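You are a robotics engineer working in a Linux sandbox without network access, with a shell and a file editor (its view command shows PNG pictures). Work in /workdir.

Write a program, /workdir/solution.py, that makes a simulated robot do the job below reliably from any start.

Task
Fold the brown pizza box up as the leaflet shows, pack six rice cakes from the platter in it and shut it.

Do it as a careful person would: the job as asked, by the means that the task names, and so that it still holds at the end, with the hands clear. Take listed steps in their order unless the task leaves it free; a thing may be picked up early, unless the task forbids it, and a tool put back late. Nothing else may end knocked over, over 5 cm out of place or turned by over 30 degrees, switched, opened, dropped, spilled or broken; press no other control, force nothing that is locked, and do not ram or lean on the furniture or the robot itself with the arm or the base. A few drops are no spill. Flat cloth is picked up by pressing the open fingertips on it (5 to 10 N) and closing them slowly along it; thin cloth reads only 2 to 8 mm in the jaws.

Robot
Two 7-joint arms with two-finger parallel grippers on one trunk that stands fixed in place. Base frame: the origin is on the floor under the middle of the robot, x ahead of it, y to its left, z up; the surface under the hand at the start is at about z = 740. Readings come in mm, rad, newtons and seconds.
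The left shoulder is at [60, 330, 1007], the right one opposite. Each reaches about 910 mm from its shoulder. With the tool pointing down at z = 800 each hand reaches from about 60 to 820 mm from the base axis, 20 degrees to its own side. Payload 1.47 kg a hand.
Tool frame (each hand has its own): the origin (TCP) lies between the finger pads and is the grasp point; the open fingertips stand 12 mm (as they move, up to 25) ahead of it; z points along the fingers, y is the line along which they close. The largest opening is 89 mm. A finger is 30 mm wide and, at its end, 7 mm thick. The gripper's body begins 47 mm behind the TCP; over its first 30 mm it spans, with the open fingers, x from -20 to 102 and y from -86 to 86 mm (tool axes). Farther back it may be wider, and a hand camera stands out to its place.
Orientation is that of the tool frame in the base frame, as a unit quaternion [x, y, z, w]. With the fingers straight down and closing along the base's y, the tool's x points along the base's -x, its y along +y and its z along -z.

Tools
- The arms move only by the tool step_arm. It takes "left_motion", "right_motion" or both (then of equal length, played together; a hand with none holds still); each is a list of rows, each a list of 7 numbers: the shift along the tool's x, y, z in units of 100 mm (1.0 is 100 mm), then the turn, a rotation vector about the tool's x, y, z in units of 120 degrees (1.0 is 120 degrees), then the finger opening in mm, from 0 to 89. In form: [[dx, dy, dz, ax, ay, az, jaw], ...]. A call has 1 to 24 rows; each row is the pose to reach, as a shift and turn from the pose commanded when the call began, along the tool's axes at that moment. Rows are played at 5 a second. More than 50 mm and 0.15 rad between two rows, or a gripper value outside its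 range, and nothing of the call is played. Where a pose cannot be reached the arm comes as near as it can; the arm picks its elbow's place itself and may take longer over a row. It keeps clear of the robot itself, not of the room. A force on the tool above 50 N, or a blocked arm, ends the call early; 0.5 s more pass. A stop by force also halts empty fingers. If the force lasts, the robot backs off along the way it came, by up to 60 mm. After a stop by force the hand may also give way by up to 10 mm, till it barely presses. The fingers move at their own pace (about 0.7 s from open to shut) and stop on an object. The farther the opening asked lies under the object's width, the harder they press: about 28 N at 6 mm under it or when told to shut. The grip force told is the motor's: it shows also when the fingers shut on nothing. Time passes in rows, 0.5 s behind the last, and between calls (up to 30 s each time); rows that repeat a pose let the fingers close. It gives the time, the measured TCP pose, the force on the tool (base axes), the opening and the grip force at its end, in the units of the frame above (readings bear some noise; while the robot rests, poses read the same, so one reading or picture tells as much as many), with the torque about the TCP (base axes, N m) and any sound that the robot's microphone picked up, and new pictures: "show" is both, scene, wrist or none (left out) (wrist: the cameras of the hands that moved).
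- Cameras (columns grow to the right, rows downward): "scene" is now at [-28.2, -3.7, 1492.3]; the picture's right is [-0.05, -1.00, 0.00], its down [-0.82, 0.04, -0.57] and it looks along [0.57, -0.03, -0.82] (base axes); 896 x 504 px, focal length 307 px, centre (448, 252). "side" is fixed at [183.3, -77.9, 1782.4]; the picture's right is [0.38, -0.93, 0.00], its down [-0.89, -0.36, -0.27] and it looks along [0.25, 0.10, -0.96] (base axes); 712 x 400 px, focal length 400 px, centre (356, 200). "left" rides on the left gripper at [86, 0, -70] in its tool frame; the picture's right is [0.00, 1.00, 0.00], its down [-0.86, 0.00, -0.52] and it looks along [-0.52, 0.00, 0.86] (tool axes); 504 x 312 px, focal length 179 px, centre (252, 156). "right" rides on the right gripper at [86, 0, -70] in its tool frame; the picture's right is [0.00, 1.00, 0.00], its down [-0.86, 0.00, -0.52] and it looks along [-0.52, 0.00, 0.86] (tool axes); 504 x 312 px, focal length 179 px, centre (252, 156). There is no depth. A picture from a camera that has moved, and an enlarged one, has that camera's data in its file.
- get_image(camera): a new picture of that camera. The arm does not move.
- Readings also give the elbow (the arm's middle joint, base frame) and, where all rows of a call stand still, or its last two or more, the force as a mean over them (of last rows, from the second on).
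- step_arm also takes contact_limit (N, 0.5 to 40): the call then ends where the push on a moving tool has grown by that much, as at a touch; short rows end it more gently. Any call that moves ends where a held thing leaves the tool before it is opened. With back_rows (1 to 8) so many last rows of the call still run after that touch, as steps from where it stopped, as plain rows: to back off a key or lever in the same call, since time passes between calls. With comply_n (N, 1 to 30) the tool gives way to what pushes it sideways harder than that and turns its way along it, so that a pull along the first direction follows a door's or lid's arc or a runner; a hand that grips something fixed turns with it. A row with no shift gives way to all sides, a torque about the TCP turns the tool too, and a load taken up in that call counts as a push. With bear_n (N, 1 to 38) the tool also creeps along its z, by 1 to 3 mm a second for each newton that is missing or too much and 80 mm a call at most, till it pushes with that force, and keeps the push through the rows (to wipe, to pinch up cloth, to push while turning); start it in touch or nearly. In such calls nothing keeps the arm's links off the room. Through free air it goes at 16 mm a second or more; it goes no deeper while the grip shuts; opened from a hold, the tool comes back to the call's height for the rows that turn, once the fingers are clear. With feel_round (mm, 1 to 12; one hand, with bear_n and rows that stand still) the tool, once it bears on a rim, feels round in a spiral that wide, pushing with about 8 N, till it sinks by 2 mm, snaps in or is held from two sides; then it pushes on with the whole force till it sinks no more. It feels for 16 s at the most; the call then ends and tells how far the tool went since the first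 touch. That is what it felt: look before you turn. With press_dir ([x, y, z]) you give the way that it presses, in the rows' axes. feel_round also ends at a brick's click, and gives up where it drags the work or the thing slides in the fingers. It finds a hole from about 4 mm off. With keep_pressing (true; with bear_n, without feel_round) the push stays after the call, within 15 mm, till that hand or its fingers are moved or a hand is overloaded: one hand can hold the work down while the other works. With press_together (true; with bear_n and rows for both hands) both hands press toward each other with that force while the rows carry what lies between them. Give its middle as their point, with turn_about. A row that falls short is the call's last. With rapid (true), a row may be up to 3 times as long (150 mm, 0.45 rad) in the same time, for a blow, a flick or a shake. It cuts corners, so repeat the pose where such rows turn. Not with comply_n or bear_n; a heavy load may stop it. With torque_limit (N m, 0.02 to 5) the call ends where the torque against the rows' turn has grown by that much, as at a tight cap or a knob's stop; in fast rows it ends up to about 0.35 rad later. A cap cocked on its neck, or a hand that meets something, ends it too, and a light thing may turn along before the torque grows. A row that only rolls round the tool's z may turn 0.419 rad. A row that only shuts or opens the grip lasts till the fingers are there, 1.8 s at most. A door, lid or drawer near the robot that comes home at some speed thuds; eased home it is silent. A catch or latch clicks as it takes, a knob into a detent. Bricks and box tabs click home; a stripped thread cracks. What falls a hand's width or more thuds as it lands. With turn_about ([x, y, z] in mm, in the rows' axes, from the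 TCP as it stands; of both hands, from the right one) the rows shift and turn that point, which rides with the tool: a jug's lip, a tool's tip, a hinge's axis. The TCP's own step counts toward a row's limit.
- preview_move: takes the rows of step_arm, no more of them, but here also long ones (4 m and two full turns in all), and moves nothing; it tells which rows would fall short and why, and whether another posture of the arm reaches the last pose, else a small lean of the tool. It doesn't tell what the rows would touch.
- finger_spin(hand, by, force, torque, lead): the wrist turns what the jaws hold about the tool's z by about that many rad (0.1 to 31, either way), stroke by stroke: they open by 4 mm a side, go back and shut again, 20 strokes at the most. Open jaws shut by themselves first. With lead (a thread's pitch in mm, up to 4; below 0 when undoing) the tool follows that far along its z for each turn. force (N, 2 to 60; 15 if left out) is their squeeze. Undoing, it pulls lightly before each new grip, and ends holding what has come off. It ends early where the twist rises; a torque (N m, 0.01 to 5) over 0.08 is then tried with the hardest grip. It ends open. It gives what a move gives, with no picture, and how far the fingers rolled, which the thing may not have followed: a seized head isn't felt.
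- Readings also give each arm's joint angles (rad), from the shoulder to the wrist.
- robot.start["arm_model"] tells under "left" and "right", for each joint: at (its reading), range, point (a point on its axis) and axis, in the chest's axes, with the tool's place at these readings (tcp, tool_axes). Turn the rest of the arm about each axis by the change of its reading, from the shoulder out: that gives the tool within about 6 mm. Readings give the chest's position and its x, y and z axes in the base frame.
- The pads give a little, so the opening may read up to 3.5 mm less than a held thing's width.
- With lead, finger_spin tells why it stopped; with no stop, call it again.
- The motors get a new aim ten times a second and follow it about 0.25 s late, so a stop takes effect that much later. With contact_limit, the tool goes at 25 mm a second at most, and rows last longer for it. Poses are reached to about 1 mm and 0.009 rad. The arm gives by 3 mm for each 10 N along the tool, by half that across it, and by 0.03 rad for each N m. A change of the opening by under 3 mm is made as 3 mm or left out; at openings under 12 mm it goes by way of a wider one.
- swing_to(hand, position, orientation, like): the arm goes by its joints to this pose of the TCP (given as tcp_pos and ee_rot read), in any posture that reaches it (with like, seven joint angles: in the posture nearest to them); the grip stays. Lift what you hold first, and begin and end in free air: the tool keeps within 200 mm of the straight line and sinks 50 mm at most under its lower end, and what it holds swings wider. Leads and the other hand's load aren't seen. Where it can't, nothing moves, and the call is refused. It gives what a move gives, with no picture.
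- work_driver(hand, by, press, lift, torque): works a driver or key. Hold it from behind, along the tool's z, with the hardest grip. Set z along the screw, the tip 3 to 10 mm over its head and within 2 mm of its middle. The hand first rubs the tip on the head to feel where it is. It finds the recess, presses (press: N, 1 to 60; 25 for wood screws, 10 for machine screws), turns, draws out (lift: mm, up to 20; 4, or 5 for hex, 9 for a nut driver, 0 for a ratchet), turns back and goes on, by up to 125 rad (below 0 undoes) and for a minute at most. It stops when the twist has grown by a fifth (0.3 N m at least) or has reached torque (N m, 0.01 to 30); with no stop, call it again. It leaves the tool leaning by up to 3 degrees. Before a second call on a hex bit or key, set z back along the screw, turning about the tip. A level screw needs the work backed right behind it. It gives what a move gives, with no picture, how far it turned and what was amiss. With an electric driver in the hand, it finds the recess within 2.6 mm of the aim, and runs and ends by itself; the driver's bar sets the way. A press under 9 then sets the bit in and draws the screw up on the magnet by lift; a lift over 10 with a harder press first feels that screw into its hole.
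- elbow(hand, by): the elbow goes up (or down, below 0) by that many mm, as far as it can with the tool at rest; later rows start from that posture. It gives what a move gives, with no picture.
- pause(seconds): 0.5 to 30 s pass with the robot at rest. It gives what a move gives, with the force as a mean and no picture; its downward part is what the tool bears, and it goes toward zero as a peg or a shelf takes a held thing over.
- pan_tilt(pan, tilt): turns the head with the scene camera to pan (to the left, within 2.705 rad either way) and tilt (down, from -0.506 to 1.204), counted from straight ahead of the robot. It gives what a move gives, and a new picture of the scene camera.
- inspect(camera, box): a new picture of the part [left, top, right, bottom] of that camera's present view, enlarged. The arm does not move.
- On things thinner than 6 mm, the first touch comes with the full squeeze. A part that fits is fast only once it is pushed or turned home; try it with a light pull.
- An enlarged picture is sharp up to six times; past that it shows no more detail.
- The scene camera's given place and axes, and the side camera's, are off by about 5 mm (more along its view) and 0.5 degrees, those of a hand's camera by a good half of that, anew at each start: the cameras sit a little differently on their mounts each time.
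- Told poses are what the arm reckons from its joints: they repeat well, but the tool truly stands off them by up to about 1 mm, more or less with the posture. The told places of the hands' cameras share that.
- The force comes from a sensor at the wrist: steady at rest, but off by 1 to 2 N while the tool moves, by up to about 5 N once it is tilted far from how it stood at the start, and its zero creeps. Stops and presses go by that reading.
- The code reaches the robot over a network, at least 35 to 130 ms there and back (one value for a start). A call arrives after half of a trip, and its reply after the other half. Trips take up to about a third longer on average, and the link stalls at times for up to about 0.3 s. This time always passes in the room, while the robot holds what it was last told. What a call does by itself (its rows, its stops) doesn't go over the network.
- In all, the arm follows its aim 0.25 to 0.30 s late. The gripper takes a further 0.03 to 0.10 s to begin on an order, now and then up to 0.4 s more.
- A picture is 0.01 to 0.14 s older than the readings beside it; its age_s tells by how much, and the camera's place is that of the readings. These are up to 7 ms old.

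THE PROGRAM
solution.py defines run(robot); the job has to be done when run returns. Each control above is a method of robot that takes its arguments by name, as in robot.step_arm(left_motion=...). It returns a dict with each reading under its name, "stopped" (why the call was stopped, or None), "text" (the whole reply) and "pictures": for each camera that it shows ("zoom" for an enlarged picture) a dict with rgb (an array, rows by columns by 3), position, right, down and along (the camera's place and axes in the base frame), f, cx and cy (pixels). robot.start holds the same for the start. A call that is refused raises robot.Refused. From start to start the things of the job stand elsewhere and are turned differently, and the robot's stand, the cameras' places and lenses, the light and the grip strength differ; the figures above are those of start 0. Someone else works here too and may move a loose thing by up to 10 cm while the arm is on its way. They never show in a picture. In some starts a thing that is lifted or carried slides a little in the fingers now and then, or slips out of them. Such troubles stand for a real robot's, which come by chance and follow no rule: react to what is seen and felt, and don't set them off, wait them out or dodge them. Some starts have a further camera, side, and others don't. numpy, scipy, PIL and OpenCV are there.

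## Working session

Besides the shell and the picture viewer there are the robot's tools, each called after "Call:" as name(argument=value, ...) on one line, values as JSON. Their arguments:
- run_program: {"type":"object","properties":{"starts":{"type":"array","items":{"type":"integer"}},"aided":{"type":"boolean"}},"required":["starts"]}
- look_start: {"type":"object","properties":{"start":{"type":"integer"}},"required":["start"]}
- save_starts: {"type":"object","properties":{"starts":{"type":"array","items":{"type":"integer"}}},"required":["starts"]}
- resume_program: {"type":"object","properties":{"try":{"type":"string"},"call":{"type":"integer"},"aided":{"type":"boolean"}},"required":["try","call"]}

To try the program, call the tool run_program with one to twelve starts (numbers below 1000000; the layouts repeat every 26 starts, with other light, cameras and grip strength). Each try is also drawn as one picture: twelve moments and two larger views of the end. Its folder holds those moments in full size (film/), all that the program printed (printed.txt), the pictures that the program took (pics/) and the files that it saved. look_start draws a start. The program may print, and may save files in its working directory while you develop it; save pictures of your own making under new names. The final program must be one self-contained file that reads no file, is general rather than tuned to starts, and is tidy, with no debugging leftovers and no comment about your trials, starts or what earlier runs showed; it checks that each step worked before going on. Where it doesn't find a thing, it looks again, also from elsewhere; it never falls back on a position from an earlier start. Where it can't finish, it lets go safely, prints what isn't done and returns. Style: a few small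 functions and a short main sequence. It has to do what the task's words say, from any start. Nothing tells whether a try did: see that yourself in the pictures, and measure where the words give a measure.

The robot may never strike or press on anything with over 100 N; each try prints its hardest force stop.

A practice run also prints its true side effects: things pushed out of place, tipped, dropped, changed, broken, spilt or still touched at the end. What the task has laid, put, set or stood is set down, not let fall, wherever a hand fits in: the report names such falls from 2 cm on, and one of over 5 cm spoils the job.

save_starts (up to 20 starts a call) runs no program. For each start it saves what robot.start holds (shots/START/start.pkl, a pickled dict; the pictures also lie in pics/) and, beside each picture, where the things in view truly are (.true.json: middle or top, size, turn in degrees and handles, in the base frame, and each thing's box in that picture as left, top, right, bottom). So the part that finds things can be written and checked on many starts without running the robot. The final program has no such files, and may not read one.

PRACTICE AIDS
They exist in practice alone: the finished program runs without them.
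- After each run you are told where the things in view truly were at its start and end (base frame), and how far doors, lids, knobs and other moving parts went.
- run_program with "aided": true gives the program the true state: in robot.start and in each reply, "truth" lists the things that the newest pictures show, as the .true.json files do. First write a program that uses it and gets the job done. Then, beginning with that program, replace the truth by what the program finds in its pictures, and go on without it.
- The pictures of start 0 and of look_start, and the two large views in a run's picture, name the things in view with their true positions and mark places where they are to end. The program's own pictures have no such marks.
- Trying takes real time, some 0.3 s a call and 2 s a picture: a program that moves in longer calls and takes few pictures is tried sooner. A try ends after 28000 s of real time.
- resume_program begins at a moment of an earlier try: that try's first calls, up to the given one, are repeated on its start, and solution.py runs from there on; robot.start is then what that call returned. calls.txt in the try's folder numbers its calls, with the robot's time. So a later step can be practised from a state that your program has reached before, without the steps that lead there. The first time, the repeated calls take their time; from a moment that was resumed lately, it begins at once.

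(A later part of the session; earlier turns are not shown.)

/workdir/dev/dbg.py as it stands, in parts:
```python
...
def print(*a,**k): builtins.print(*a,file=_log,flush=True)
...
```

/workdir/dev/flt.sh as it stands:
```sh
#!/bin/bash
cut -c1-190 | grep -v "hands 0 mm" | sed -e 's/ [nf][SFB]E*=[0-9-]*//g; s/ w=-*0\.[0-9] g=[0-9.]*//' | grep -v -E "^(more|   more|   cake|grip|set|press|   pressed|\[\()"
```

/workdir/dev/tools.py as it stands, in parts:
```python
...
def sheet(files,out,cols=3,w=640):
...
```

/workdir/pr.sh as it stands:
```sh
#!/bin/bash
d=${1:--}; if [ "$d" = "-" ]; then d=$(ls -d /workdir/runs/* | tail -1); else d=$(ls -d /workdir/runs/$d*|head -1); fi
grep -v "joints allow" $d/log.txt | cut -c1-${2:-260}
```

View /workdir/runs/024_start13/film.png

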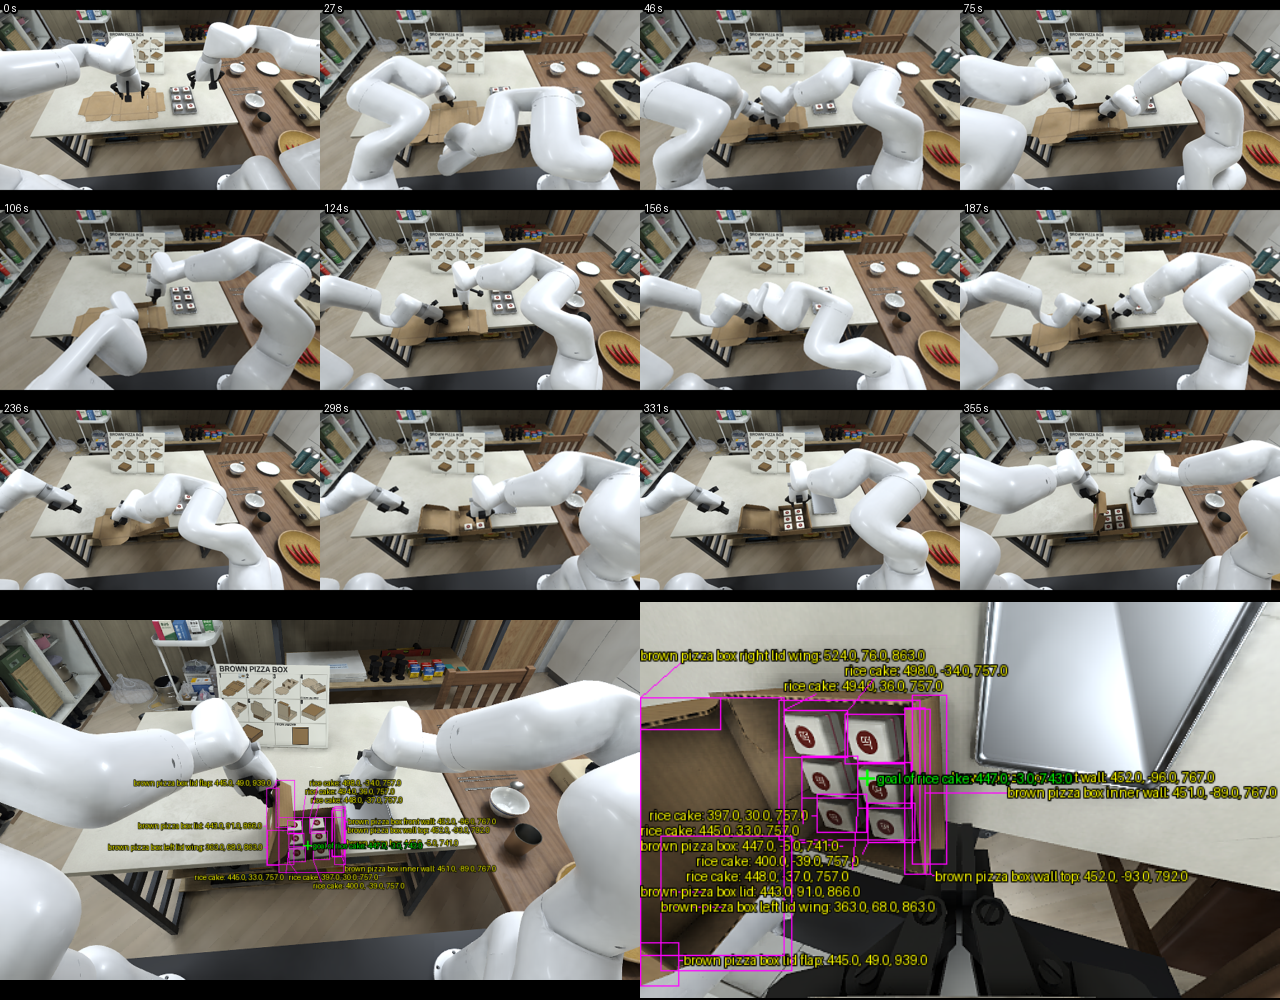

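```bash
cd /workdir; ls my | head -80; for s in 0 2 7 17; do echo "#### $s"; ./pr.sh 024_start$s 200 | sed -e 's/ [nf][SFB]E*=[0-9-]*//g' | grep -E "==|SHORT|SOUND|relax|Error|refused" | tail -14; done; grep -h -E "relax|refused" runs/024_*/log.txt | cut -c1-140 | head -30
```

```text
leaf.png
m0.png
m18.png
m9.png
s.png
s2.png
top.png
#### 0
SOUND 188.1 ['heard: click, click']
relax right [ 2.2  0.6 -1.6  2.2  0.9  1.   0.1] [ 1.2  0.1 -0.5  2.3  0.2  0.7  0.6] 2.9
   == 9 roll_front t=197.7: x=343 y=113 yaw=7.0 WT=81 FW=90 IW=98
   == 10 place_tray t=205.3: x=342 y=-5 yaw=2.0 WT=82 IW=97 FW=90
   == 11 raise_lid t=221.4: x=342 y=-5 yaw=2.0 IW=97 FW=90 WT=82 BW=28
   == 12 start_far_wing t=232.4: x=343 y=-4 yaw=2.0 IW=97 FW=90 BW=28 WT=82
   == 13 lay_lid t=241.0: x=341 y=-5 yaw=2.0 tilt=23 fW=43 BW=23
   == 14 fold_far_wing t=251.5: x=341 y=-5 yaw=2.0 tilt=23 fW=84 BW=23
   == 15 fold_near_wing t=264.6: x=343 y=-5 yaw=2.0 tilt=23 fW=84 nW=84 BW=23
   == 16 fold_flap t=277.1: x=343 y=-5 yaw=2.0 tilt=23 fW=84 nW=84 FL=96 BW=23
SHORT/STOP ['right'] stopped in row 8 (right hand): the force on the tool passed its limit at 50 N (the readings are from after the stop); the commanded pose is now the measured one [array([ 1.3,  0.1
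    step(rig, box); peek(rig, box, cam, f'== {i} {step.__name__}')
    if stopped and ("passed its limit" in stopped or "force on" in stopped): raise RuntimeError(stopped)
RuntimeError: stopped in row 8 (right hand): the force on the tool passed its limit at 50 N (the readings are from after the stop); the commanded pose is now the measured one
#### 2
   == 0 survey t=7.2: x=650 y=116 yaw=0.0
   == 1 pull t=15.3: x=499 y=116 yaw=0.0
   == 2 start_far_wall t=31.5: x=512 y=115 yaw=2.0
   == 3 fold_near_wall t=54.7: x=515 y=115 yaw=2.0
   == 4 fold_far_wall t=80.4: x=513 y=116 yaw=2.0
   == 5 back_ears t=103.8: x=515 y=116 yaw=2.0
   == 6 front_ears t=147.1: x=499 y=116 yaw=0.0
   == 7 raise_front t=157.8: x=504 y=117 yaw=3.0 FW=44
   == 8 crease_front t=169.1: x=504 y=117 yaw=3.0 WT=46 FW=35
   == 9 roll_front t=203.6: x=501 y=119 yaw=4.0 IW=50 WT=57 FW=52
    step(rig, box); peek(rig, box, cam, f'== {i} {step.__name__}')
    if box['IW'] < 60 and not rig.clicks: raise RuntimeError('NOT LOCKED')
RuntimeError: NOT LOCKED
#### 7
   == 0 survey t=7.2: x=500 y=116 yaw=0.0
relax left [ 2.7  0.4 -2.5  2.7  0.5  0.9 -0.1] [-0.5 -0.5  0.7  2.6  0.6  0.9 -0.2] 4.7
   == 1 pull t=20.9: x=349 y=116 yaw=0.0
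   == 2 start_far_wall t=37.2: x=361 y=114 yaw=2.0
   == 3 fold_near_wall t=58.8: x=363 y=114 yaw=2.0
   == 4 fold_far_wall t=84.9: x=361 y=115 yaw=2.0
SHORT/STOP ['left'] stopped in row 13 (right hand): the force on the tool passed its limit at 50 N (the readings are from after the stop); the commanded pose is now the measured one [array([10.8, 33.3
    step(rig, box); peek(rig, box, cam, f'== {i} {step.__name__}')
    if stopped and ("passed its limit" in stopped or "force on" in stopped): raise RuntimeError(stopped)
RuntimeError: stopped in row 13 (right hand): the force on the tool passed its limit at 50 N (the readings are from after the stop); the commanded pose is now the measured one
#### 17
relax right [ 1.7  0.2 -1.1  2.2  0.4  0.8  0.3] [ 0.8  0.1 -0.2  2.2  0.2  0.8  0.4] 1.9
   == 9 roll_front t=197.4: x=393 y=65 yaw=8.0 WT=80 FW=90 IW=98
   == 10 place_tray t=206.6: x=392 y=-30 yaw=2.0 WT=81 IW=98 FW=90
   == 11 raise_lid t=222.9: x=392 y=-29 yaw=2.0 IW=98 BW=29 FW=90 WT=81
   == 12 start_far_wing t=234.5: x=393 y=-29 yaw=2.0 IW=98 BW=30 FW=90 WT=81
   == 13 lay_lid t=243.1: x=391 y=-29 yaw=2.0 tilt=23 fW=43 BW=23
   == 14 fold_far_wing t=254.3: x=391 y=-29 yaw=2.0 tilt=23 fW=96 BW=23
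   == 15 fold_near_wing t=267.1: x=393 y=-29 yaw=2.0 tilt=23 fW=96 nW=95 BW=23
   == 16 fold_flap t=286.4: x=393 y=-29 yaw=2.0 tilt=23 fW=96 nW=95 FL=103 BW=23
SHORT/STOP [] stopped in row 2 (right hand): the held thing left the tool; the commanded pose is now the measured one [array([ 0.1, -0.4,  0.9])] 
   == 17 pack t=345.1: x=393 y=-29 yaw=2.0 WT=81 FL=103 IW=98 FW=90
    step(rig, box); peek(rig, box, cam, f'== {i} {step.__name__}')
    if box.get('LID', 90) < 80: raise RuntimeError('lid open')
RuntimeError: lid open
relax right [ 2.2  0.6 -1.6  2.2  0.9  1.   0.1] [ 1.2  0.1 -0.5  2.3  0.2  0.7  0.6] 2.9
relax left [ 2.6  0.4 -2.3  2.6  0.6  0.9 -0. ] [-0.2 -0.3  0.6  2.6  0.4  0.8  0.1] 4.3
relax right [ 2.3 -1.2 -1.4  2.3 -1.2  1.4  1.4] [-0.1 -0.1  0.8  2.4  0.2  0.7  0.5] 3.6
relax right [ 1.7  0.2 -1.1  2.2  0.4  0.8  0.3] [ 0.8  0.1 -0.2  2.2  0.2  0.8  0.4] 1.9
relax right [ 2.3 -1.2 -1.4  2.3 -1.2  1.4  1.5] [-0.1 -0.1  0.8  2.4  0.3  0.7  0.4] 3.6
relax left [ 2.7  0.4 -2.5  2.7  0.5  0.9 -0.1] [-0.5 -0.5  0.7  2.6  0.6  0.9 -0.2] 4.7
```

View /workdir/my/leaf.png

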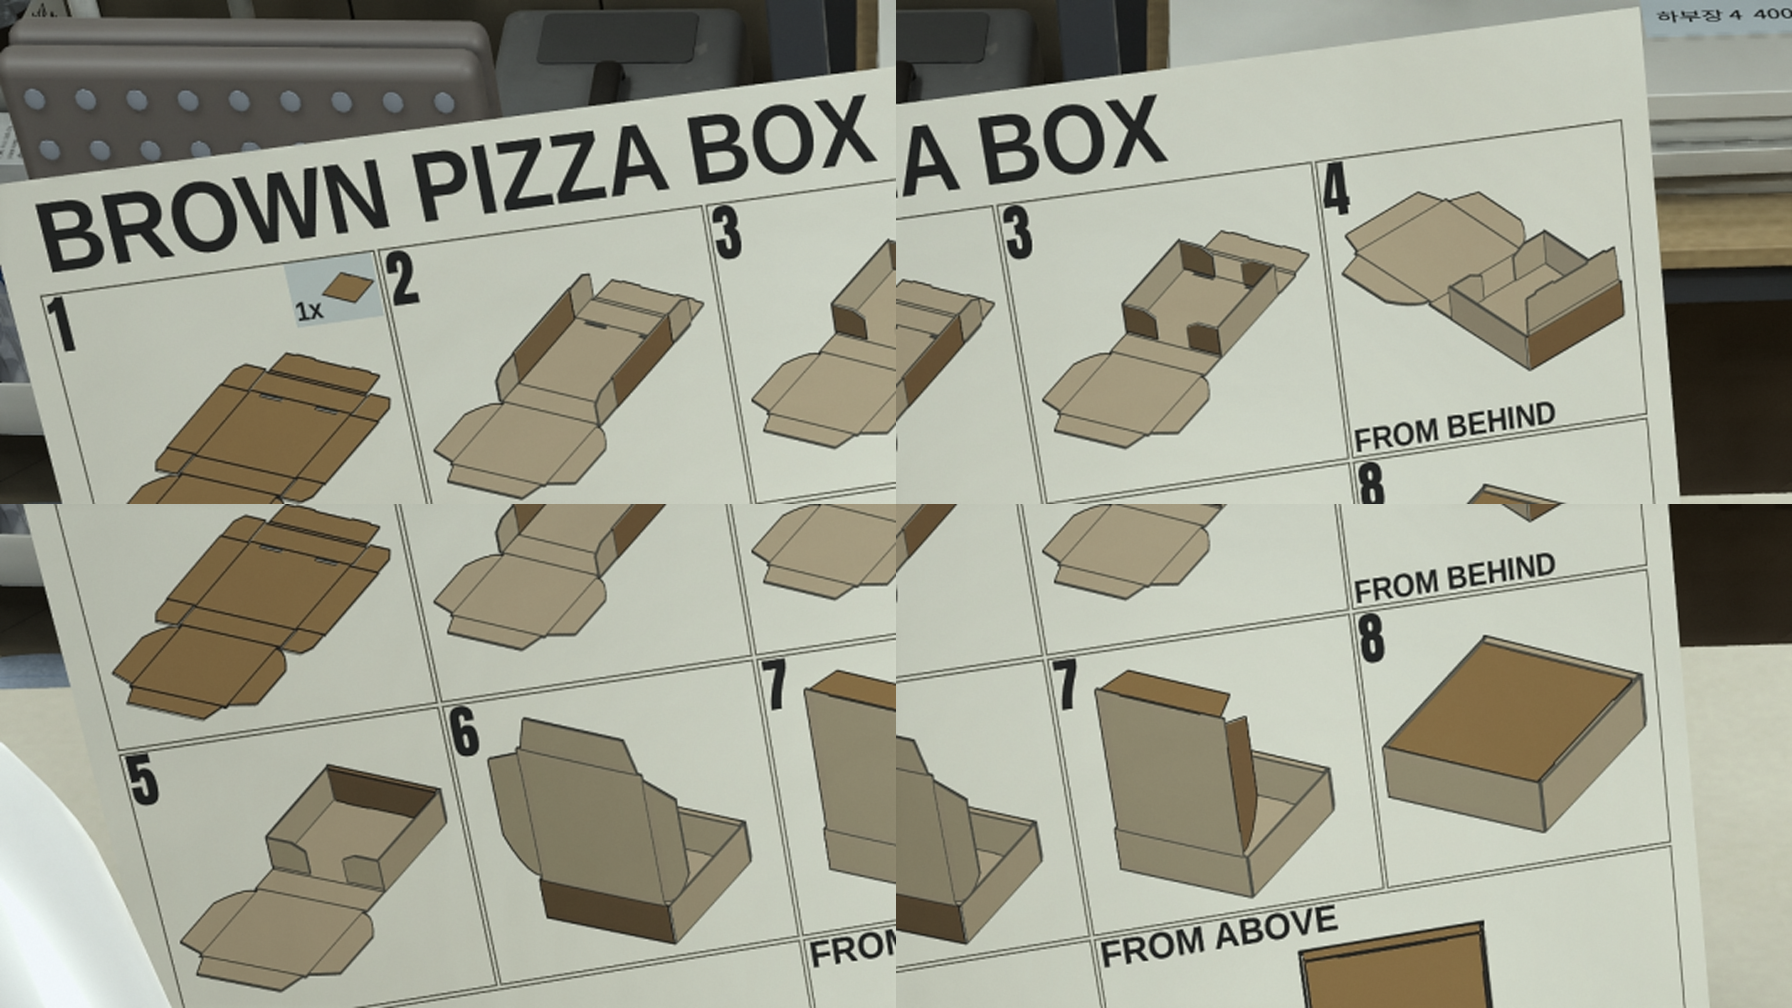

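```bash
cd /workdir; echo '## 2'; ./pr.sh 024_start2 180 | sed -n '/== 8/,/== 9/p' | sed -e 's/ [nf][SFB]E*=[0-9-]*//g; s/ w=0.0 g=.*//'; echo '## 7';  ./pr.sh 024_start7 230 | sed -n '/== 4/,/Trace/p'; echo '## 0';  ./pr.sh 024_start0 260 | sed -n '/== 16/,/Trace/p'| sed -e 's/ [nf][SFB]E*=[0-9-]*//g'; for s in 17 4 6; do echo "## $s";  ./pr.sh 024_start$s 260 | sed -n '/== 16/,/== 17/p'| sed -e 's/ [nf][SFB]E*=[0-9-]*//g' | grep -v "  cake"; done
```

```text
## 2
   == 8 crease_front t=169.1: x=504 y=117 yaw=3.0 WT=46 FW=35
over r t=175.1 e=[ 0.9 -0.1  4. ] F=[ 0.8 -2.8  7.3]
   over t=175.1: x=504 y=117 yaw=3.0 WT=79 IW=8 FW=91
   let go t=177.6: x=504 y=117 yaw=3.0 WT=82 IW=8 FW=91
taken l t=179.2 e=[ 0.2 -0.   2. ] F=[-1.4  1.   5.3]
taken r t=179.2 e=[0.2 1.4 1.5] F=[1.9 1.2 3.3]
backed l t=181.6 e=[ 0.3 -0.2  1.8] F=[-0.8  0.7  4.9]
backed r t=181.6 e=[0.1 0.3 0.1] F=[1.3 0.4 0.4]
   backed t=181.6: x=504 y=117 yaw=3.0 WT=94 IW=9 FW=90
tucked l t=184.2 e=[1.6 2.1 1.7] F=[0.2 3.2 4.5]
tucked r t=184.2 e=[ 0.4 -0.8  0.3] F=[ 1.4 -1.3  0.3]
   tucked t=184.2: x=504 y=117 yaw=3.0 WT=99 IW=58 FW=90
more 6 4 l t=185.5 e=[ 1.6  6.4 -0.5] F=[ 1.4  7.8 -0.3]
more 6 4 r t=185.5 e=[ 2.  -4.2  1.1] F=[ 0.8 -7.   3.4]
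   more t=185.5: x=504 y=117 yaw=4.0 WT=98 IW=59 FW=90
more 12 8 l t=186.8 e=[ 2.  10.1 -2. ] F=[ 0.7 11.9 -0.9]
more 12 8 r t=186.8 e=[ 3.9 -7.5  2. ] F=[  1.6 -10.6   4.3]
   more t=186.8: x=504 y=116 yaw=5.0 IW=59 WT=97 FW=90
more 17 10 l t=188.2 e=[ 2.2 12.9 -2.4] F=[ 0.3 15.5 -1.2]
more 17 10 r t=188.2 e=[  4.9 -10.5   2.6] F=[  0.8 -14.3   6.5]
   more t=188.2: x=504 y=116 yaw=6.0 IW=62 WT=96 FW=90
more 20 10 l t=189.4 e=[ 2.4 14.8 -2.2] F=[-0.5 17.8 -0.2]
more 20 10 r t=189.4 e=[  5.2 -12.3   2.6] F=[  0.9 -16.7   7.4]
   more t=189.4: x=504 y=116 yaw=6.0 IW=67 WT=93 FW=89
more 20 2 l t=190.9 e=[ 2.4 13.9  5.2] F=[-6.4 19.3 15.8]
more 20 2 r t=190.9 e=[  5.3 -12.5  -0.5] F=[  2.9 -16.2   2. ]
   more t=190.9: x=504 y=116 yaw=6.0 IW=69 WT=92 FW=89
more 22 -4 l t=192.3 e=[ 3.8 15.2 10.3] F=[-11.1  23.5  25.9]
more 22 -4 r t=192.3 e=[  6.3 -14.8  -2.7] F=[  7.2 -15.6  -4.1]
   more t=192.3: x=505 y=115 yaw=6.0 IW=70 WT=92 FW=89
more 26 8 l t=194.2 e=[ 3.8 17.1 -0.7] F=[-0.3 20.5  2.7]
more 26 8 r t=194.2 e=[  6.4 -15.6   1.8] F=[  1.7 -19.9   5.3]
   more t=194.2: x=504 y=115 yaw=6.0 IW=91 WT=76 FW=90
more 28 -2 l t=196.0 e=[ 3.9 17.6  8.8] F=[-8.3 24.8 21.9]
more 28 -2 r t=196.0 e=[  6.6 -17.2  -1.9] F=[  4.4 -20.8  -0.9]
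   more t=196.0: x=504 y=115 yaw=6.0 IW=92 WT=77 FW=89
   == 9 roll_front t=203.6: x=501 y=119 yaw=4.0 IW=50 WT=57 FW=52
## 7
   == 4 fold_far_wall t=84.9: x=361 y=115 yaw=2.0 fS=86 nS=86 fFE=-12 nFE=-13 fBE=-12
pinched l t=93.8 e=[0.1 0.  0.3] F=[-0.5 -0.4  0. ] w=9.9 g=0.2 
   ear t=95.8: x=361 y=115 yaw=2.0 fBE=90 fS=84 nS=86 fFE=-12 nFE=-13
SHORT/STOP ['left'] stopped in row 13 (right hand): the force on the tool passed its limit at 50 N (the readings are from after the stop); the commanded pose is now the measured one [array([10.8, 33.3,  2.2])] ['stops so far: 1, t
run_(robot)
         ~~~~^^^^^^^
  File "solution.py", line 629, in run_
    step(rig, box); peek(rig, box, cam, f'== {i} {step.__name__}')
    ~~~~^^^^^^^^^^
  File "solution.py", line 361, in back_ears
    fold_ear(rig, box, 'left', s, 1)
    ~~~~~~~~^^^^^^^^^^^^^^^^^^^^^^^^
  File "solution.py", line 337, in fold_ear
    rig.move(step=26, **{hand: way + [spot(3, -24, 10)] * 4}); brief(rig, 'pinched', hand)
    ~~~~~~~~^^^^^^^^^^^^^^^^^^^^^^^^^^^^^^^^^^^^^^^^^^^^^^^^^
  File "solution.py", line 93, in move
    if stopped and ("passed its limit" in stopped or "force on" in stopped): raise RuntimeError(stopped)
                                                                             ^^^^^^^^^^^^^^^^^^^^^^^^^^^
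RuntimeError: stopped in row 13 (right hand): the force on the tool passed its limit at 50 N (the readings are from after the stop); the commanded pose is now the measured one

## 0
   == 16 fold_flap t=277.1: x=343 y=-5 yaw=2.0 tilt=23 fW=84 nW=84 FL=96 BW=23
   before t=282.4: x=343 y=-5 yaw=2.0 FL=96 fW=84 nW=84 WT=82 FW=90
grip 41 r t=286.4 e=[-0.4  0.   0.6] F=[-0.4 -0.2  0.1] w=42.8 g=3.6 
set r t=289.9 e=[-0.1  0.1  0. ] F=[-0.1  0.  -0.1] w=42.8 g=3.8 
   cake t=291.3: x=343 y=-5 yaw=2.0 FL=96 BW=23 WT=82 IW=97
SHORT/STOP ['right'] stopped in row 8 (right hand): the force on the tool passed its limit at 50 N (the readings are from after the stop); the commanded pose is now the measured one [array([ 1.3,  0.1, 15.5])] ['stops so far: 1, the hardest at 50 N']
Traceback (most recent call last):
## 17
   == 16 fold_flap t=286.4: x=393 y=-29 yaw=2.0 tilt=23 fW=96 nW=95 FL=103 BW=23
   before t=291.6: x=393 y=-29 yaw=2.0 FL=103 fW=96 nW=95 WT=81 FW=90
grip 41 r t=295.0 e=[ 0.  -0.6  0.5] F=[-0.2 -0.4  0. ] w=42.3 g=3.0 
set r t=298.6 e=[-0.  -0.2  0.1] F=[-0.2 -0.2 -1. ] w=42.3 g=3.5 
SHORT/STOP [] stopped in row 2 (right hand): the held thing left the tool; the commanded pose is now the measured one [array([ 0.1, -0.4,  0.9])] 
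grip 41 r t=305.4 e=[ 0.1 -0.5  0.6] F=[-0.3 -0.6 -0.2] w=40.7 g=0.1 
set r t=308.2 e=[-0.1 -0.3 -0.3] F=[-0.3 -0.3 -0.4] w=40.7 g=0.0 
grip 40.5 r t=313.5 e=[0.4 0.  0.5] F=[-0.1  0.1  0.1] w=42.3 g=3.7 
set r t=316.7 e=[-0.5 -0.7 -0.3] F=[-0.3 -0.2 -0.8] w=42.3 g=3.7 
grip 40.5 r t=322.0 e=[ 0.1 -0.3 -0.2] F=[-0.4 -0.6 -0.3] w=42.1 g=4.6 
set r t=325.3 e=[-0.4 -0.  -0.4] F=[-0.5 -0.5 -1. ] w=42.1 g=4.8 
grip 40 r t=330.9 e=[0.4 0.  0.3] F=[-0.2 -0.5  0.8] w=42.1 g=5.5 
set r t=334.8 e=[-0.3  0.1 -0.1] F=[-0.2 -0.2 -0.9] w=42.1 g=5.3 
grip 41.5 r t=340.6 e=[ 0.2 -0.1 -0.2] F=[-0.1 -0.2 -0.2] w=42.8 g=2.2 
set r t=343.7 e=[-0.2 -0.2 -0.1] F=[-0.1 -0.5 -0.8] w=42.8 g=2.7 
[([342.0, 8.0, 757.0], -88.0), ([391.0, 9.0, 757.0], -88.0), ([394.0, -61.0, 757.0], -88.0), ([440.0, 11.0, 757.0], -88.0), ([443.0, -59.0, 757.0], -88.0), ([475.0, -218.0, 758.0], -87.0)]
   == 17 pack t=345.1: x=393 y=-29 yaw=2.0 WT=81 FL=103 IW=98 FW=90
## 4
   == 16 fold_flap t=276.9: x=443 y=-6 yaw=2.0 tilt=23 fW=95 nW=95 FL=97 BW=23
   before t=282.8: x=443 y=-6 yaw=2.0 FL=96 LID=-2 fW=95 nW=95 WT=80 FW=90
grip 41 r t=286.8 e=[-0.7 -1.6 -0.8] F=[ 0.4  0.4 -0.1] w=41.9 g=4.8 
set r t=290.2 e=[-0.6 -1.  -1.2] F=[ 0.2  0.4 -0.8] w=41.9 g=4.5 
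grip 41 r t=295.4 e=[-1.1 -1.1 -1.2] F=[ 0.2  0.3 -0.2] w=42.5 g=3.8 
set r t=298.1 e=[-0.7 -0.9 -0.9] F=[ 0.3  0.2 -0.9] w=42.5 g=4.1 
grip 40.5 r t=304.5 e=[-0.6 -0.9 -1.3] F=[0.  0.9 1.7] w=42.5 g=4.7 
set r t=307.7 e=[-1.  -0.9 -1.8] F=[ 0.2  0.3 -0.6] w=41.9 g=4.8 
SHORT/STOP [] stopped in row 1 (right hand): the held thing left the tool; the commanded pose is now the measured one [array([ 0.3, -3.1,  1.3])] 
grip 40.5 r t=314.2 e=[ 0.8 -2.3  1.5] F=[-0.4 -1.3  3.6] w=40.0 g=1.1 
set r t=317.4 e=[-0.1  0.2 -0.9] F=[ 0.4  0.1 -0.4] w=41.6 g=0.0 
grip 40 r t=322.5 e=[-0.2  0.6 -1.1] F=[ 0.3  0.2 -0.1] w=41.9 g=5.5 
set r t=326.1 e=[ 0.1  0.5 -1. ] F=[ 0.2  0.2 -1.1] w=41.9 g=5.7 
grip 41.5 r t=331.4 e=[-0.2  0.  -0.9] F=[ 0.1  0.2 -0.4] w=42.5 g=4.0 
set r t=334.3 e=[ 0.1  0.1 -1. ] F=[ 0.   0.3 -1.1] w=42.5 g=4.2 
[([393.0, 29.0, 757.0], -88.0), ([395.0, -40.0, 757.0], -88.0), ([441.0, 31.0, 757.0], -88.0), ([490.0, 34.0, 757.0], -88.0), ([493.0, -36.0, 757.0], -88.0), ([593.0, -235.0, 758.0], -94.0)]
   == 17 pack t=335.7: x=443 y=-6 yaw=2.0 WT=80 FL=96 IW=98 FW=90
## 6
   == 16 fold_flap t=303.2: x=448 y=-6 yaw=3.0 tilt=23 fW=86 nW=89 FL=103 BW=23
   before t=308.6: x=450 y=-6 yaw=4.0 FL=103 LID=-2 fW=86 nW=89 WT=81 FW=90
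grip 41 r t=312.1 e=[-0.6 -0.5  0. ] F=[0.4 0.1 0.5] w=42.0 g=5.0 
set r t=315.2 e=[-0.7 -0.4 -0.2] F=[ 0.2  0.4 -0.2] w=42.0 g=4.5 
grip 41 r t=322.0 e=[0.2 0.1 0.5] F=[0.8 1.  2.3] w=42.4 g=3.7 
set r t=325.0 e=[ 0.2 -0.3 -0.1] F=[1.  0.1 1.1] w=42.4 g=3.9 
grip 40.5 r t=330.1 e=[-0.2  0.3  0.4] F=[ 0.5 -0.2  0.5] w=42.0 g=4.1 
set r t=333.4 e=[ 0.4 -0.  -0.3] F=[0.3 0.6 0.2] w=42.0 g=5.0 
grip 40.5 r t=338.8 e=[1.3 0.4 2.5] F=[0.9 1.7 4.4] w=43.2 g=2.0 
set r t=342.2 e=[-0.4 -0.6 -0.6] F=[0.3 0.4 0.2] w=40.4 g=0.1 
grip 40 r t=347.6 e=[-0.3  0.3 -0.1] F=[0.5 0.2 0.3] w=41.6 g=6.9 
set r t=351.3 e=[-0.8 -0.  -0.5] F=[ 0.3  0.2 -0.4] w=41.6 g=6.6 
grip 41.5 r t=358.1 e=[0.3 0.4 1. ] F=[0.2 0.8 2. ] w=42.8 g=3.0 
set r t=361.1 e=[ 0.3 -0.2 -0. ] F=[0.3 0.4 0.4] w=42.4 g=3.4 
[([398.0, 28.0, 757.0], -86.0), ([402.0, -42.0, 757.0], -86.0), ([448.0, 32.0, 757.0], -86.0), ([601.0, -234.0, 758.0], -93.0), ([496.0, 35.0, 757.0], -86.0), ([501.0, -35.0, 757.0], -86.0)]
   == 17 pack t=362.6: x=450 y=-6 yaw=4.0 WT=81 FL=103 IW=98 FW=90
```

```bash
cd /workdir; tail -8 runs/024_start7/calls.txt | cut -c1-220; ls runs/024_start7/film | tail -5; python3 - <<'E'
import sys; sys.path.insert(0,'dev')
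from tools import *
fs=sorted(glob.glob('runs/024_start7/film/*'))
print(fs)
sheet(fs[-4:],'my/s.png',2,800)
E
grep -n "" runs/024_start17/calls.txt | sed -n '232,250p' | cut -c1-200
```

```text
58 88.7 s step_arm
59 93.8 s step_arm
60 95.8 s step_arm
61 96.0 s get_image
62 96.1 s get_image
63 96.2 s get_image
64 98.4 s step_arm
65 102.5 s step_arm
07_65s.png
08_72s.png
09_85s.png
10_96s.png
11_103s.png
['runs/024_start7/film/00_0s.png', 'runs/024_start7/film/01_7s.png', 'runs/024_start7/film/02_21s.png', 'runs/024_start7/film/03_28s.png', 'runs/024_start7/film/04_37s.png', 'runs/024_start7/film/05_47s.png', 'runs/024_start7/film/06_54s.png', 'runs/024_start7/film/07_65s.png', 'runs/024_start7/film/08_72s.png', 'runs/024_start7/film/09_85s.png', 'runs/024_start7/film/10_96s.png', 'runs/024_start7/film/11_103s.png']
232:232 291.9 s get_image
233:233 293.5 s step_arm
234:234 295.0 s step_arm
235:235 298.6 s step_arm
236:236 300.0 s step_arm
237:237 300.2 s get_image
238:238 302.6 s step_arm
239:239 304.6 s step_arm
240:240 305.4 s step_arm
241:241 308.2 s step_arm
242:242 309.8 s step_arm
243:243 309.8 s get_image
244:244 312.2 s step_arm
245:245 313.5 s step_arm
246:246 316.7 s step_arm
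247:247 318.1 s step_arm
248:248 318.2 s get_image
249:249 320.8 s step_arm
250:250 322.0 s step_arm
```

View /workdir/my/s.png

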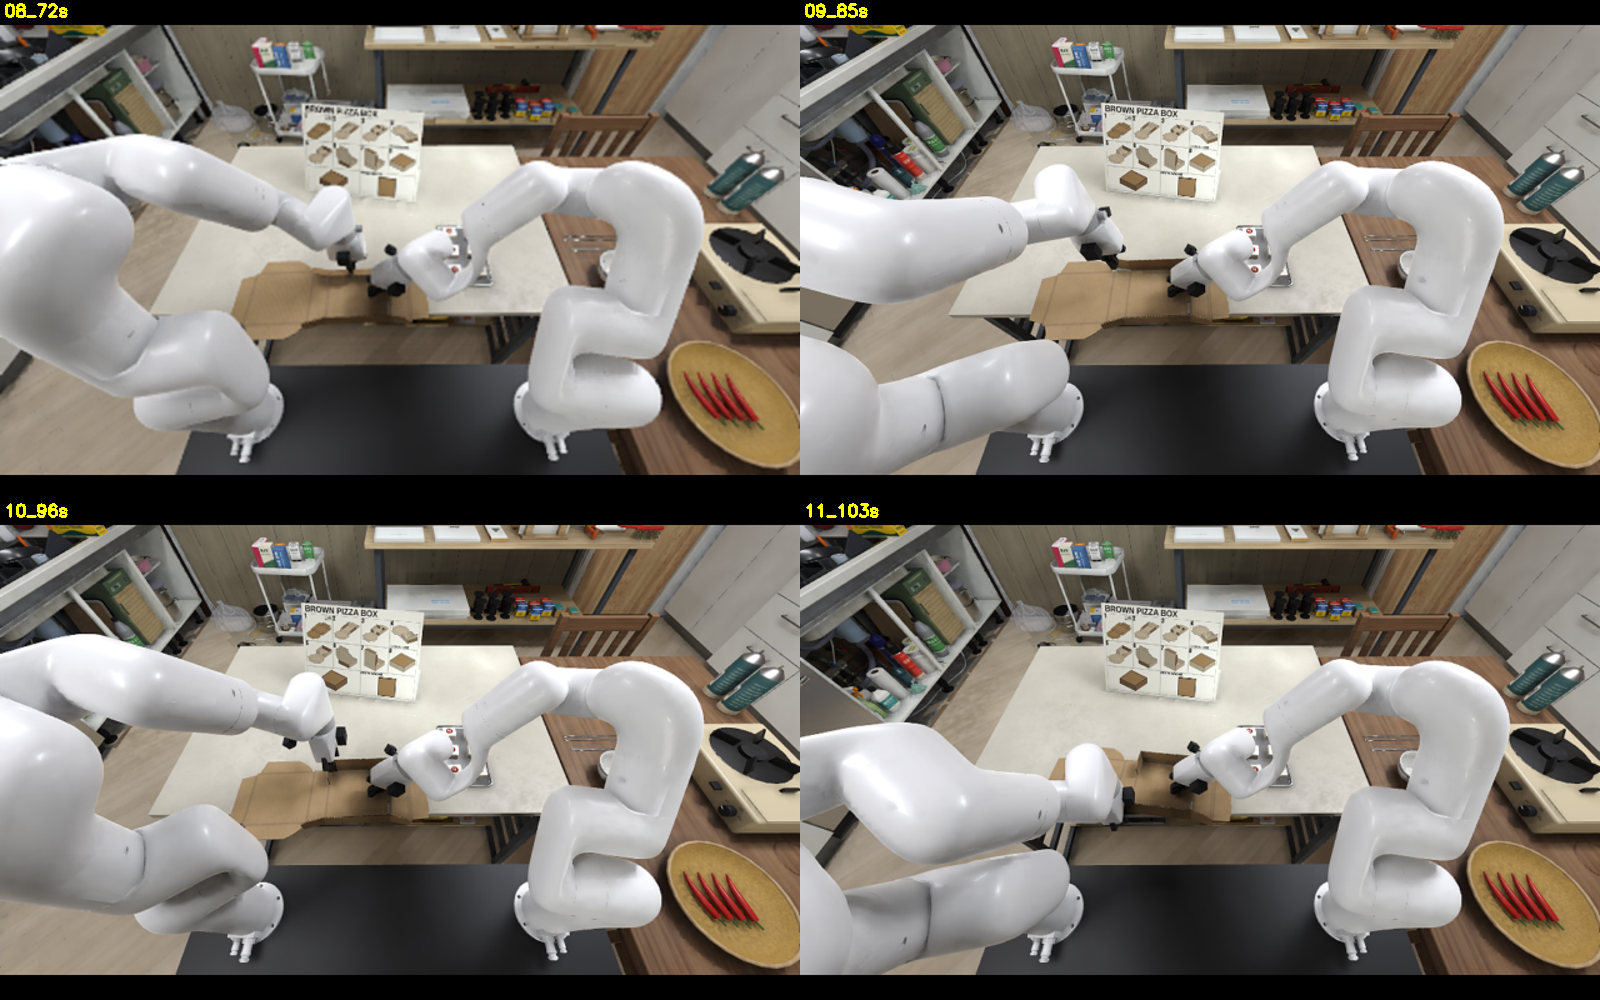

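```bash
cd /workdir; ls; ls dev; cat dev/lib1.py
```

```text
dev
my
pics
pr.sh
runs
sheet.py
shots
solution.py
start0
a1.py
a2.py
a3.py
a4.py
dbg.py
e1.py
e2.py
e3.py
e4.py
e5.py
e6.py
e7.py
e8.py
flt.sh
layouts.json
lib0.py
lib1.py
loc.py
looks.py
main1.py
mc.py
sim.py
sim_old.py
sim_old2.py
t0.py
t1.py
t2.py
t3.py
tools.py
x1.py
import re
from collections import namedtuple
import cv2
import numpy as np
from scipy.spatial.transform import Rotation

X, Y, Z = np.eye(3)
HANDS = ("left", "right")
TABLE = 740.0
CARD = 3.0
SHOULDER = {"left": np.array([60.0, 330, 1007]), "right": np.array([60.0, -330, 1007])}
Pose = namedtuple("Pose", "p R jaw")


def vec(*values):
    return np.array(values, float)


def turn(axis, degrees):
    return Rotation.from_rotvec(np.asarray(axis, float) * np.radians(degrees))


def heading(degrees):
    return turn(Z, degrees).apply(X)


def tool(camera, towards=0, lean=0):
    """Fingers down, the camera on the side `camera`, the hand leaning `towards` by `lean` (degrees)."""
    return turn(heading(towards + 90), lean) * turn(Z, camera - 180) * turn(Y, 180)


def tip_length(jaw):
    return np.interp(jaw, [0, 15, 30, 45, 60, 75, 89], [24.2, 24.9, 24.8, 23.4, 20.7, 17, 12.1])


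def tip_at(point, R, jaw=0, x=0, y=0):
    """The pose that brings the spot (x, y) in the plane of the fingertips to a point."""
    return Pose(np.asarray(point, float) - R.apply([x, y, tip_length(jaw)]), R, jaw)


def shifted(pose, by=(0, 0, 0), jaw=None):
    return Pose(pose.p + by, pose.R, pose.jaw if jaw is None else jaw)


def between(a, b, step):
    spin = (a.R.inv() * b.R).as_rotvec()
    n = max(1, int(np.ceil(max(np.linalg.norm(b.p - a.p) / step, np.linalg.norm(spin) / 0.145))))
    return [Pose(a.p + (b.p - a.p) * k / n, a.R * Rotation.from_rotvec(spin * k / n), b.jaw) for k in range(1, n + 1)]


def within_reach(hand, pose):
    """Leans the hand about its fingertips, as far as its wrist is too near to the shoulder."""
    along = pose.R.apply(Z)
    arm = pose.p - 247 * along - SHOULDER[hand]
    lean = turn(np.cross(Z, arm) / np.hypot(*arm[:2]), np.degrees(max(0, 245 - np.linalg.norm(arm)) / 260))
    return Pose(pose.p + 24 * (along - lean.apply(along)), lean * pose.R, pose.jaw)


class Rig:
    def __init__(self, robot):
        self.robot, self.last, self.clicks = robot, robot.start, 0
        self.aim = {hand: self.pose(hand) for hand in HANDS}

    def pose(self, hand):
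        r = self.last
        return Pose(vec(*r[hand + "_tcp_pos"]), Rotation.from_quat(r[hand + "_ee_rot"]), min(89, max(0, r[hand + "_gripper_width"])))

    def force(self, hand):
        return vec(*self.last[hand + "_wrist_force"])

    def move(self, step=45, options={}, **ways):
        paths = {}
        for hand, way in ways.items():
            way = [self.aim[hand]] + [within_reach(hand, pose) for pose in ([way] if isinstance(way, Pose) else way)]
            paths[hand] = [pose for a, b in zip(way, way[1:]) for pose in between(a, b, step)]
        length = max(map(len, paths.values()))
        paths = {hand: path + path[-1:] * (length - len(path)) for hand, path in paths.items()}
        done = 0
        while done < length:
            rows = {}
            for hand, path in paths.items():
                p, back = self.aim[hand].p, self.aim[hand].R.inv()
                part = path[done:done + 24]
                rows[hand + "_motion"] = [[*back.apply(q.p - p) / 100, *(back * q.R).as_rotvec() / np.radians(120), float(q.jaw)] for q in part]
                self.aim[hand] = part[-1]
            self.last = self.robot.step_arm(**rows, **options)
            stopped = self.last["stopped"]
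            self.clicks += "click" in self.last["text"]
            if "sound" in self.last["text"] or "click" in self.last["text"]: print('SOUND', self.last["time_s"], extra(self.last))
            short = [hand for hand in paths if np.linalg.norm(self.pose(hand).p - self.aim[hand].p) > 4 + 0.8 * np.linalg.norm(self.force(hand))]
            if stopped or short:
                print('SHORT/STOP', short, stopped, [self.pose(h).p - self.aim[h].p for h in paths], extra(self.last))
                if stopped and ("passed its limit" in stopped or "force on" in stopped): raise RuntimeError(stopped)
                for hand in paths:
                    self.aim[hand] = self.pose(hand)._replace(jaw=self.aim[hand].jaw)
                if stopped and "left the tool" in stopped:
                    done = min(length - 1, done + int(re.search(r"row (\d+)", stopped)[1]))
                    return self.move(50, options, **{hand: path[done:] for hand, path in paths.items()})
                return False
            done += 24
        return True

    def swing(self, hand, pose):
        side = 1 if hand == "left" else -1
        bearing = np.arctan2(pose.p[1] - 330 * side, pose.p[0] - 60)
        camera = turn(Z, -np.degrees(bearing)).apply(pose.R.apply(X))
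        like = [-side * bearing, 0, 0, 1.7, 0, 1.4, np.arctan2(camera[1], camera[0])]
        self.last = self.robot.swing_to(hand=hand, position=pose.p.tolist(), orientation=pose.R.as_quat().tolist(), like=[float(q) for q in like])
        self.aim[hand] = pose._replace(jaw=self.aim[hand].jaw)


def mirrored(outline):
    return [(-u, v) for u, v in outline]


def both(outline):
    return outline + mirrored(outline)[::-1]


SIDE = [(86.5, -88), (136.5, -88), (136.5, 88), (86.5, 88)]
FRONT_EAR = [(89.5, -88), (134, -88), (134, -127), (124, -147), (89.5, -147)]
BACK_EAR = [(89.5, 88), (134, 88), (134, 124), (124, 144), (89.5, 144)]
WING = [(82, 147.5), (90.5, 149.7), (98.5, 155.5), (107.5, 165.7), (116, 179), (124, 192), (124, 289), (82, 305)]
Panel = namedtuple("Panel", "parent pivot axis outline")
PANELS = {
    "box": Panel(None, None, None, both([(86.5, -91.5), (86.5, 91.5)])),
    "nS": Panel("box", -86.5 * X, Y, mirrored(SIDE)),
    "fS": Panel("box", 86.5 * X, -Y, SIDE),
    "nFE": Panel("nS", -88 * Y, -X, mirrored(FRONT_EAR)),
    "fFE": Panel("fS", -88 * Y, -X, FRONT_EAR),
    "nBE": Panel("nS", 88 * Y, X, mirrored(BACK_EAR)),
    "fBE": Panel("fS", 88 * Y, X, BACK_EAR),
    "FW": Panel("box", -91.5 * Y, -X, both([(87, -91.5), (87, -141.5)])),
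    "WT": Panel("FW", -141.5 * Y, -X, both([(83, -141.5), (83, -148.5)])),
    "IW": Panel("WT", -148.5 * Y, -X, both([(83, -148.5), (81, -195.5)])),
    "BW": Panel("box", 91.5 * Y, X, both([(86.5, 91.5), (86.5, 141.5)])),
    "LID": Panel("BW", 141.5 * Y, X, both([(82, 141.5), (82, 314)])),
    "nW": Panel("LID", -82 * X, Y, mirrored(WING)),
    "fW": Panel("LID", 82 * X, -Y, WING),
    "FL": Panel("LID", 314 * Y, X, both([(77, 314), (65.5, 354)])),
}


class Box(dict):
    """x, y, yaw of the floor and the angle of each crease."""

    def but(self, **changes):
        return Box(self, **changes)

    def frame(self, name):
        panel = PANELS[name]
        if panel.parent is None:
            return turn(Z, self["yaw"]), vec(self["x"], self["y"], TABLE + CARD / 2)
        R, t = self.frame(panel.parent)
        fold = turn(panel.axis, self.get(name, 0))
        return R * fold, t + R.apply(panel.pivot - fold.apply(panel.pivot))

    def at(self, u, v, w=0, on="box"):
        R, t = self.frame(on)
        return R.apply([u, v, w]) + t

    def way(self, u, v, w=0, on="box"):
        return self.frame(on)[0].apply([u, v, w])

    def tool(self, camera, towards=0, lean=0):
        return tool(camera + self["yaw"], towards + self["yaw"], lean)


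def touch(point, R, direction, jaw=0):
    """The pose in which the closed fingertips, coming along `direction`, just touch a point."""
    x, y, _ = np.tanh(8 * R.inv().apply(direction))
    return tip_at(point, R, jaw, 15 * x, 7 * y)
```

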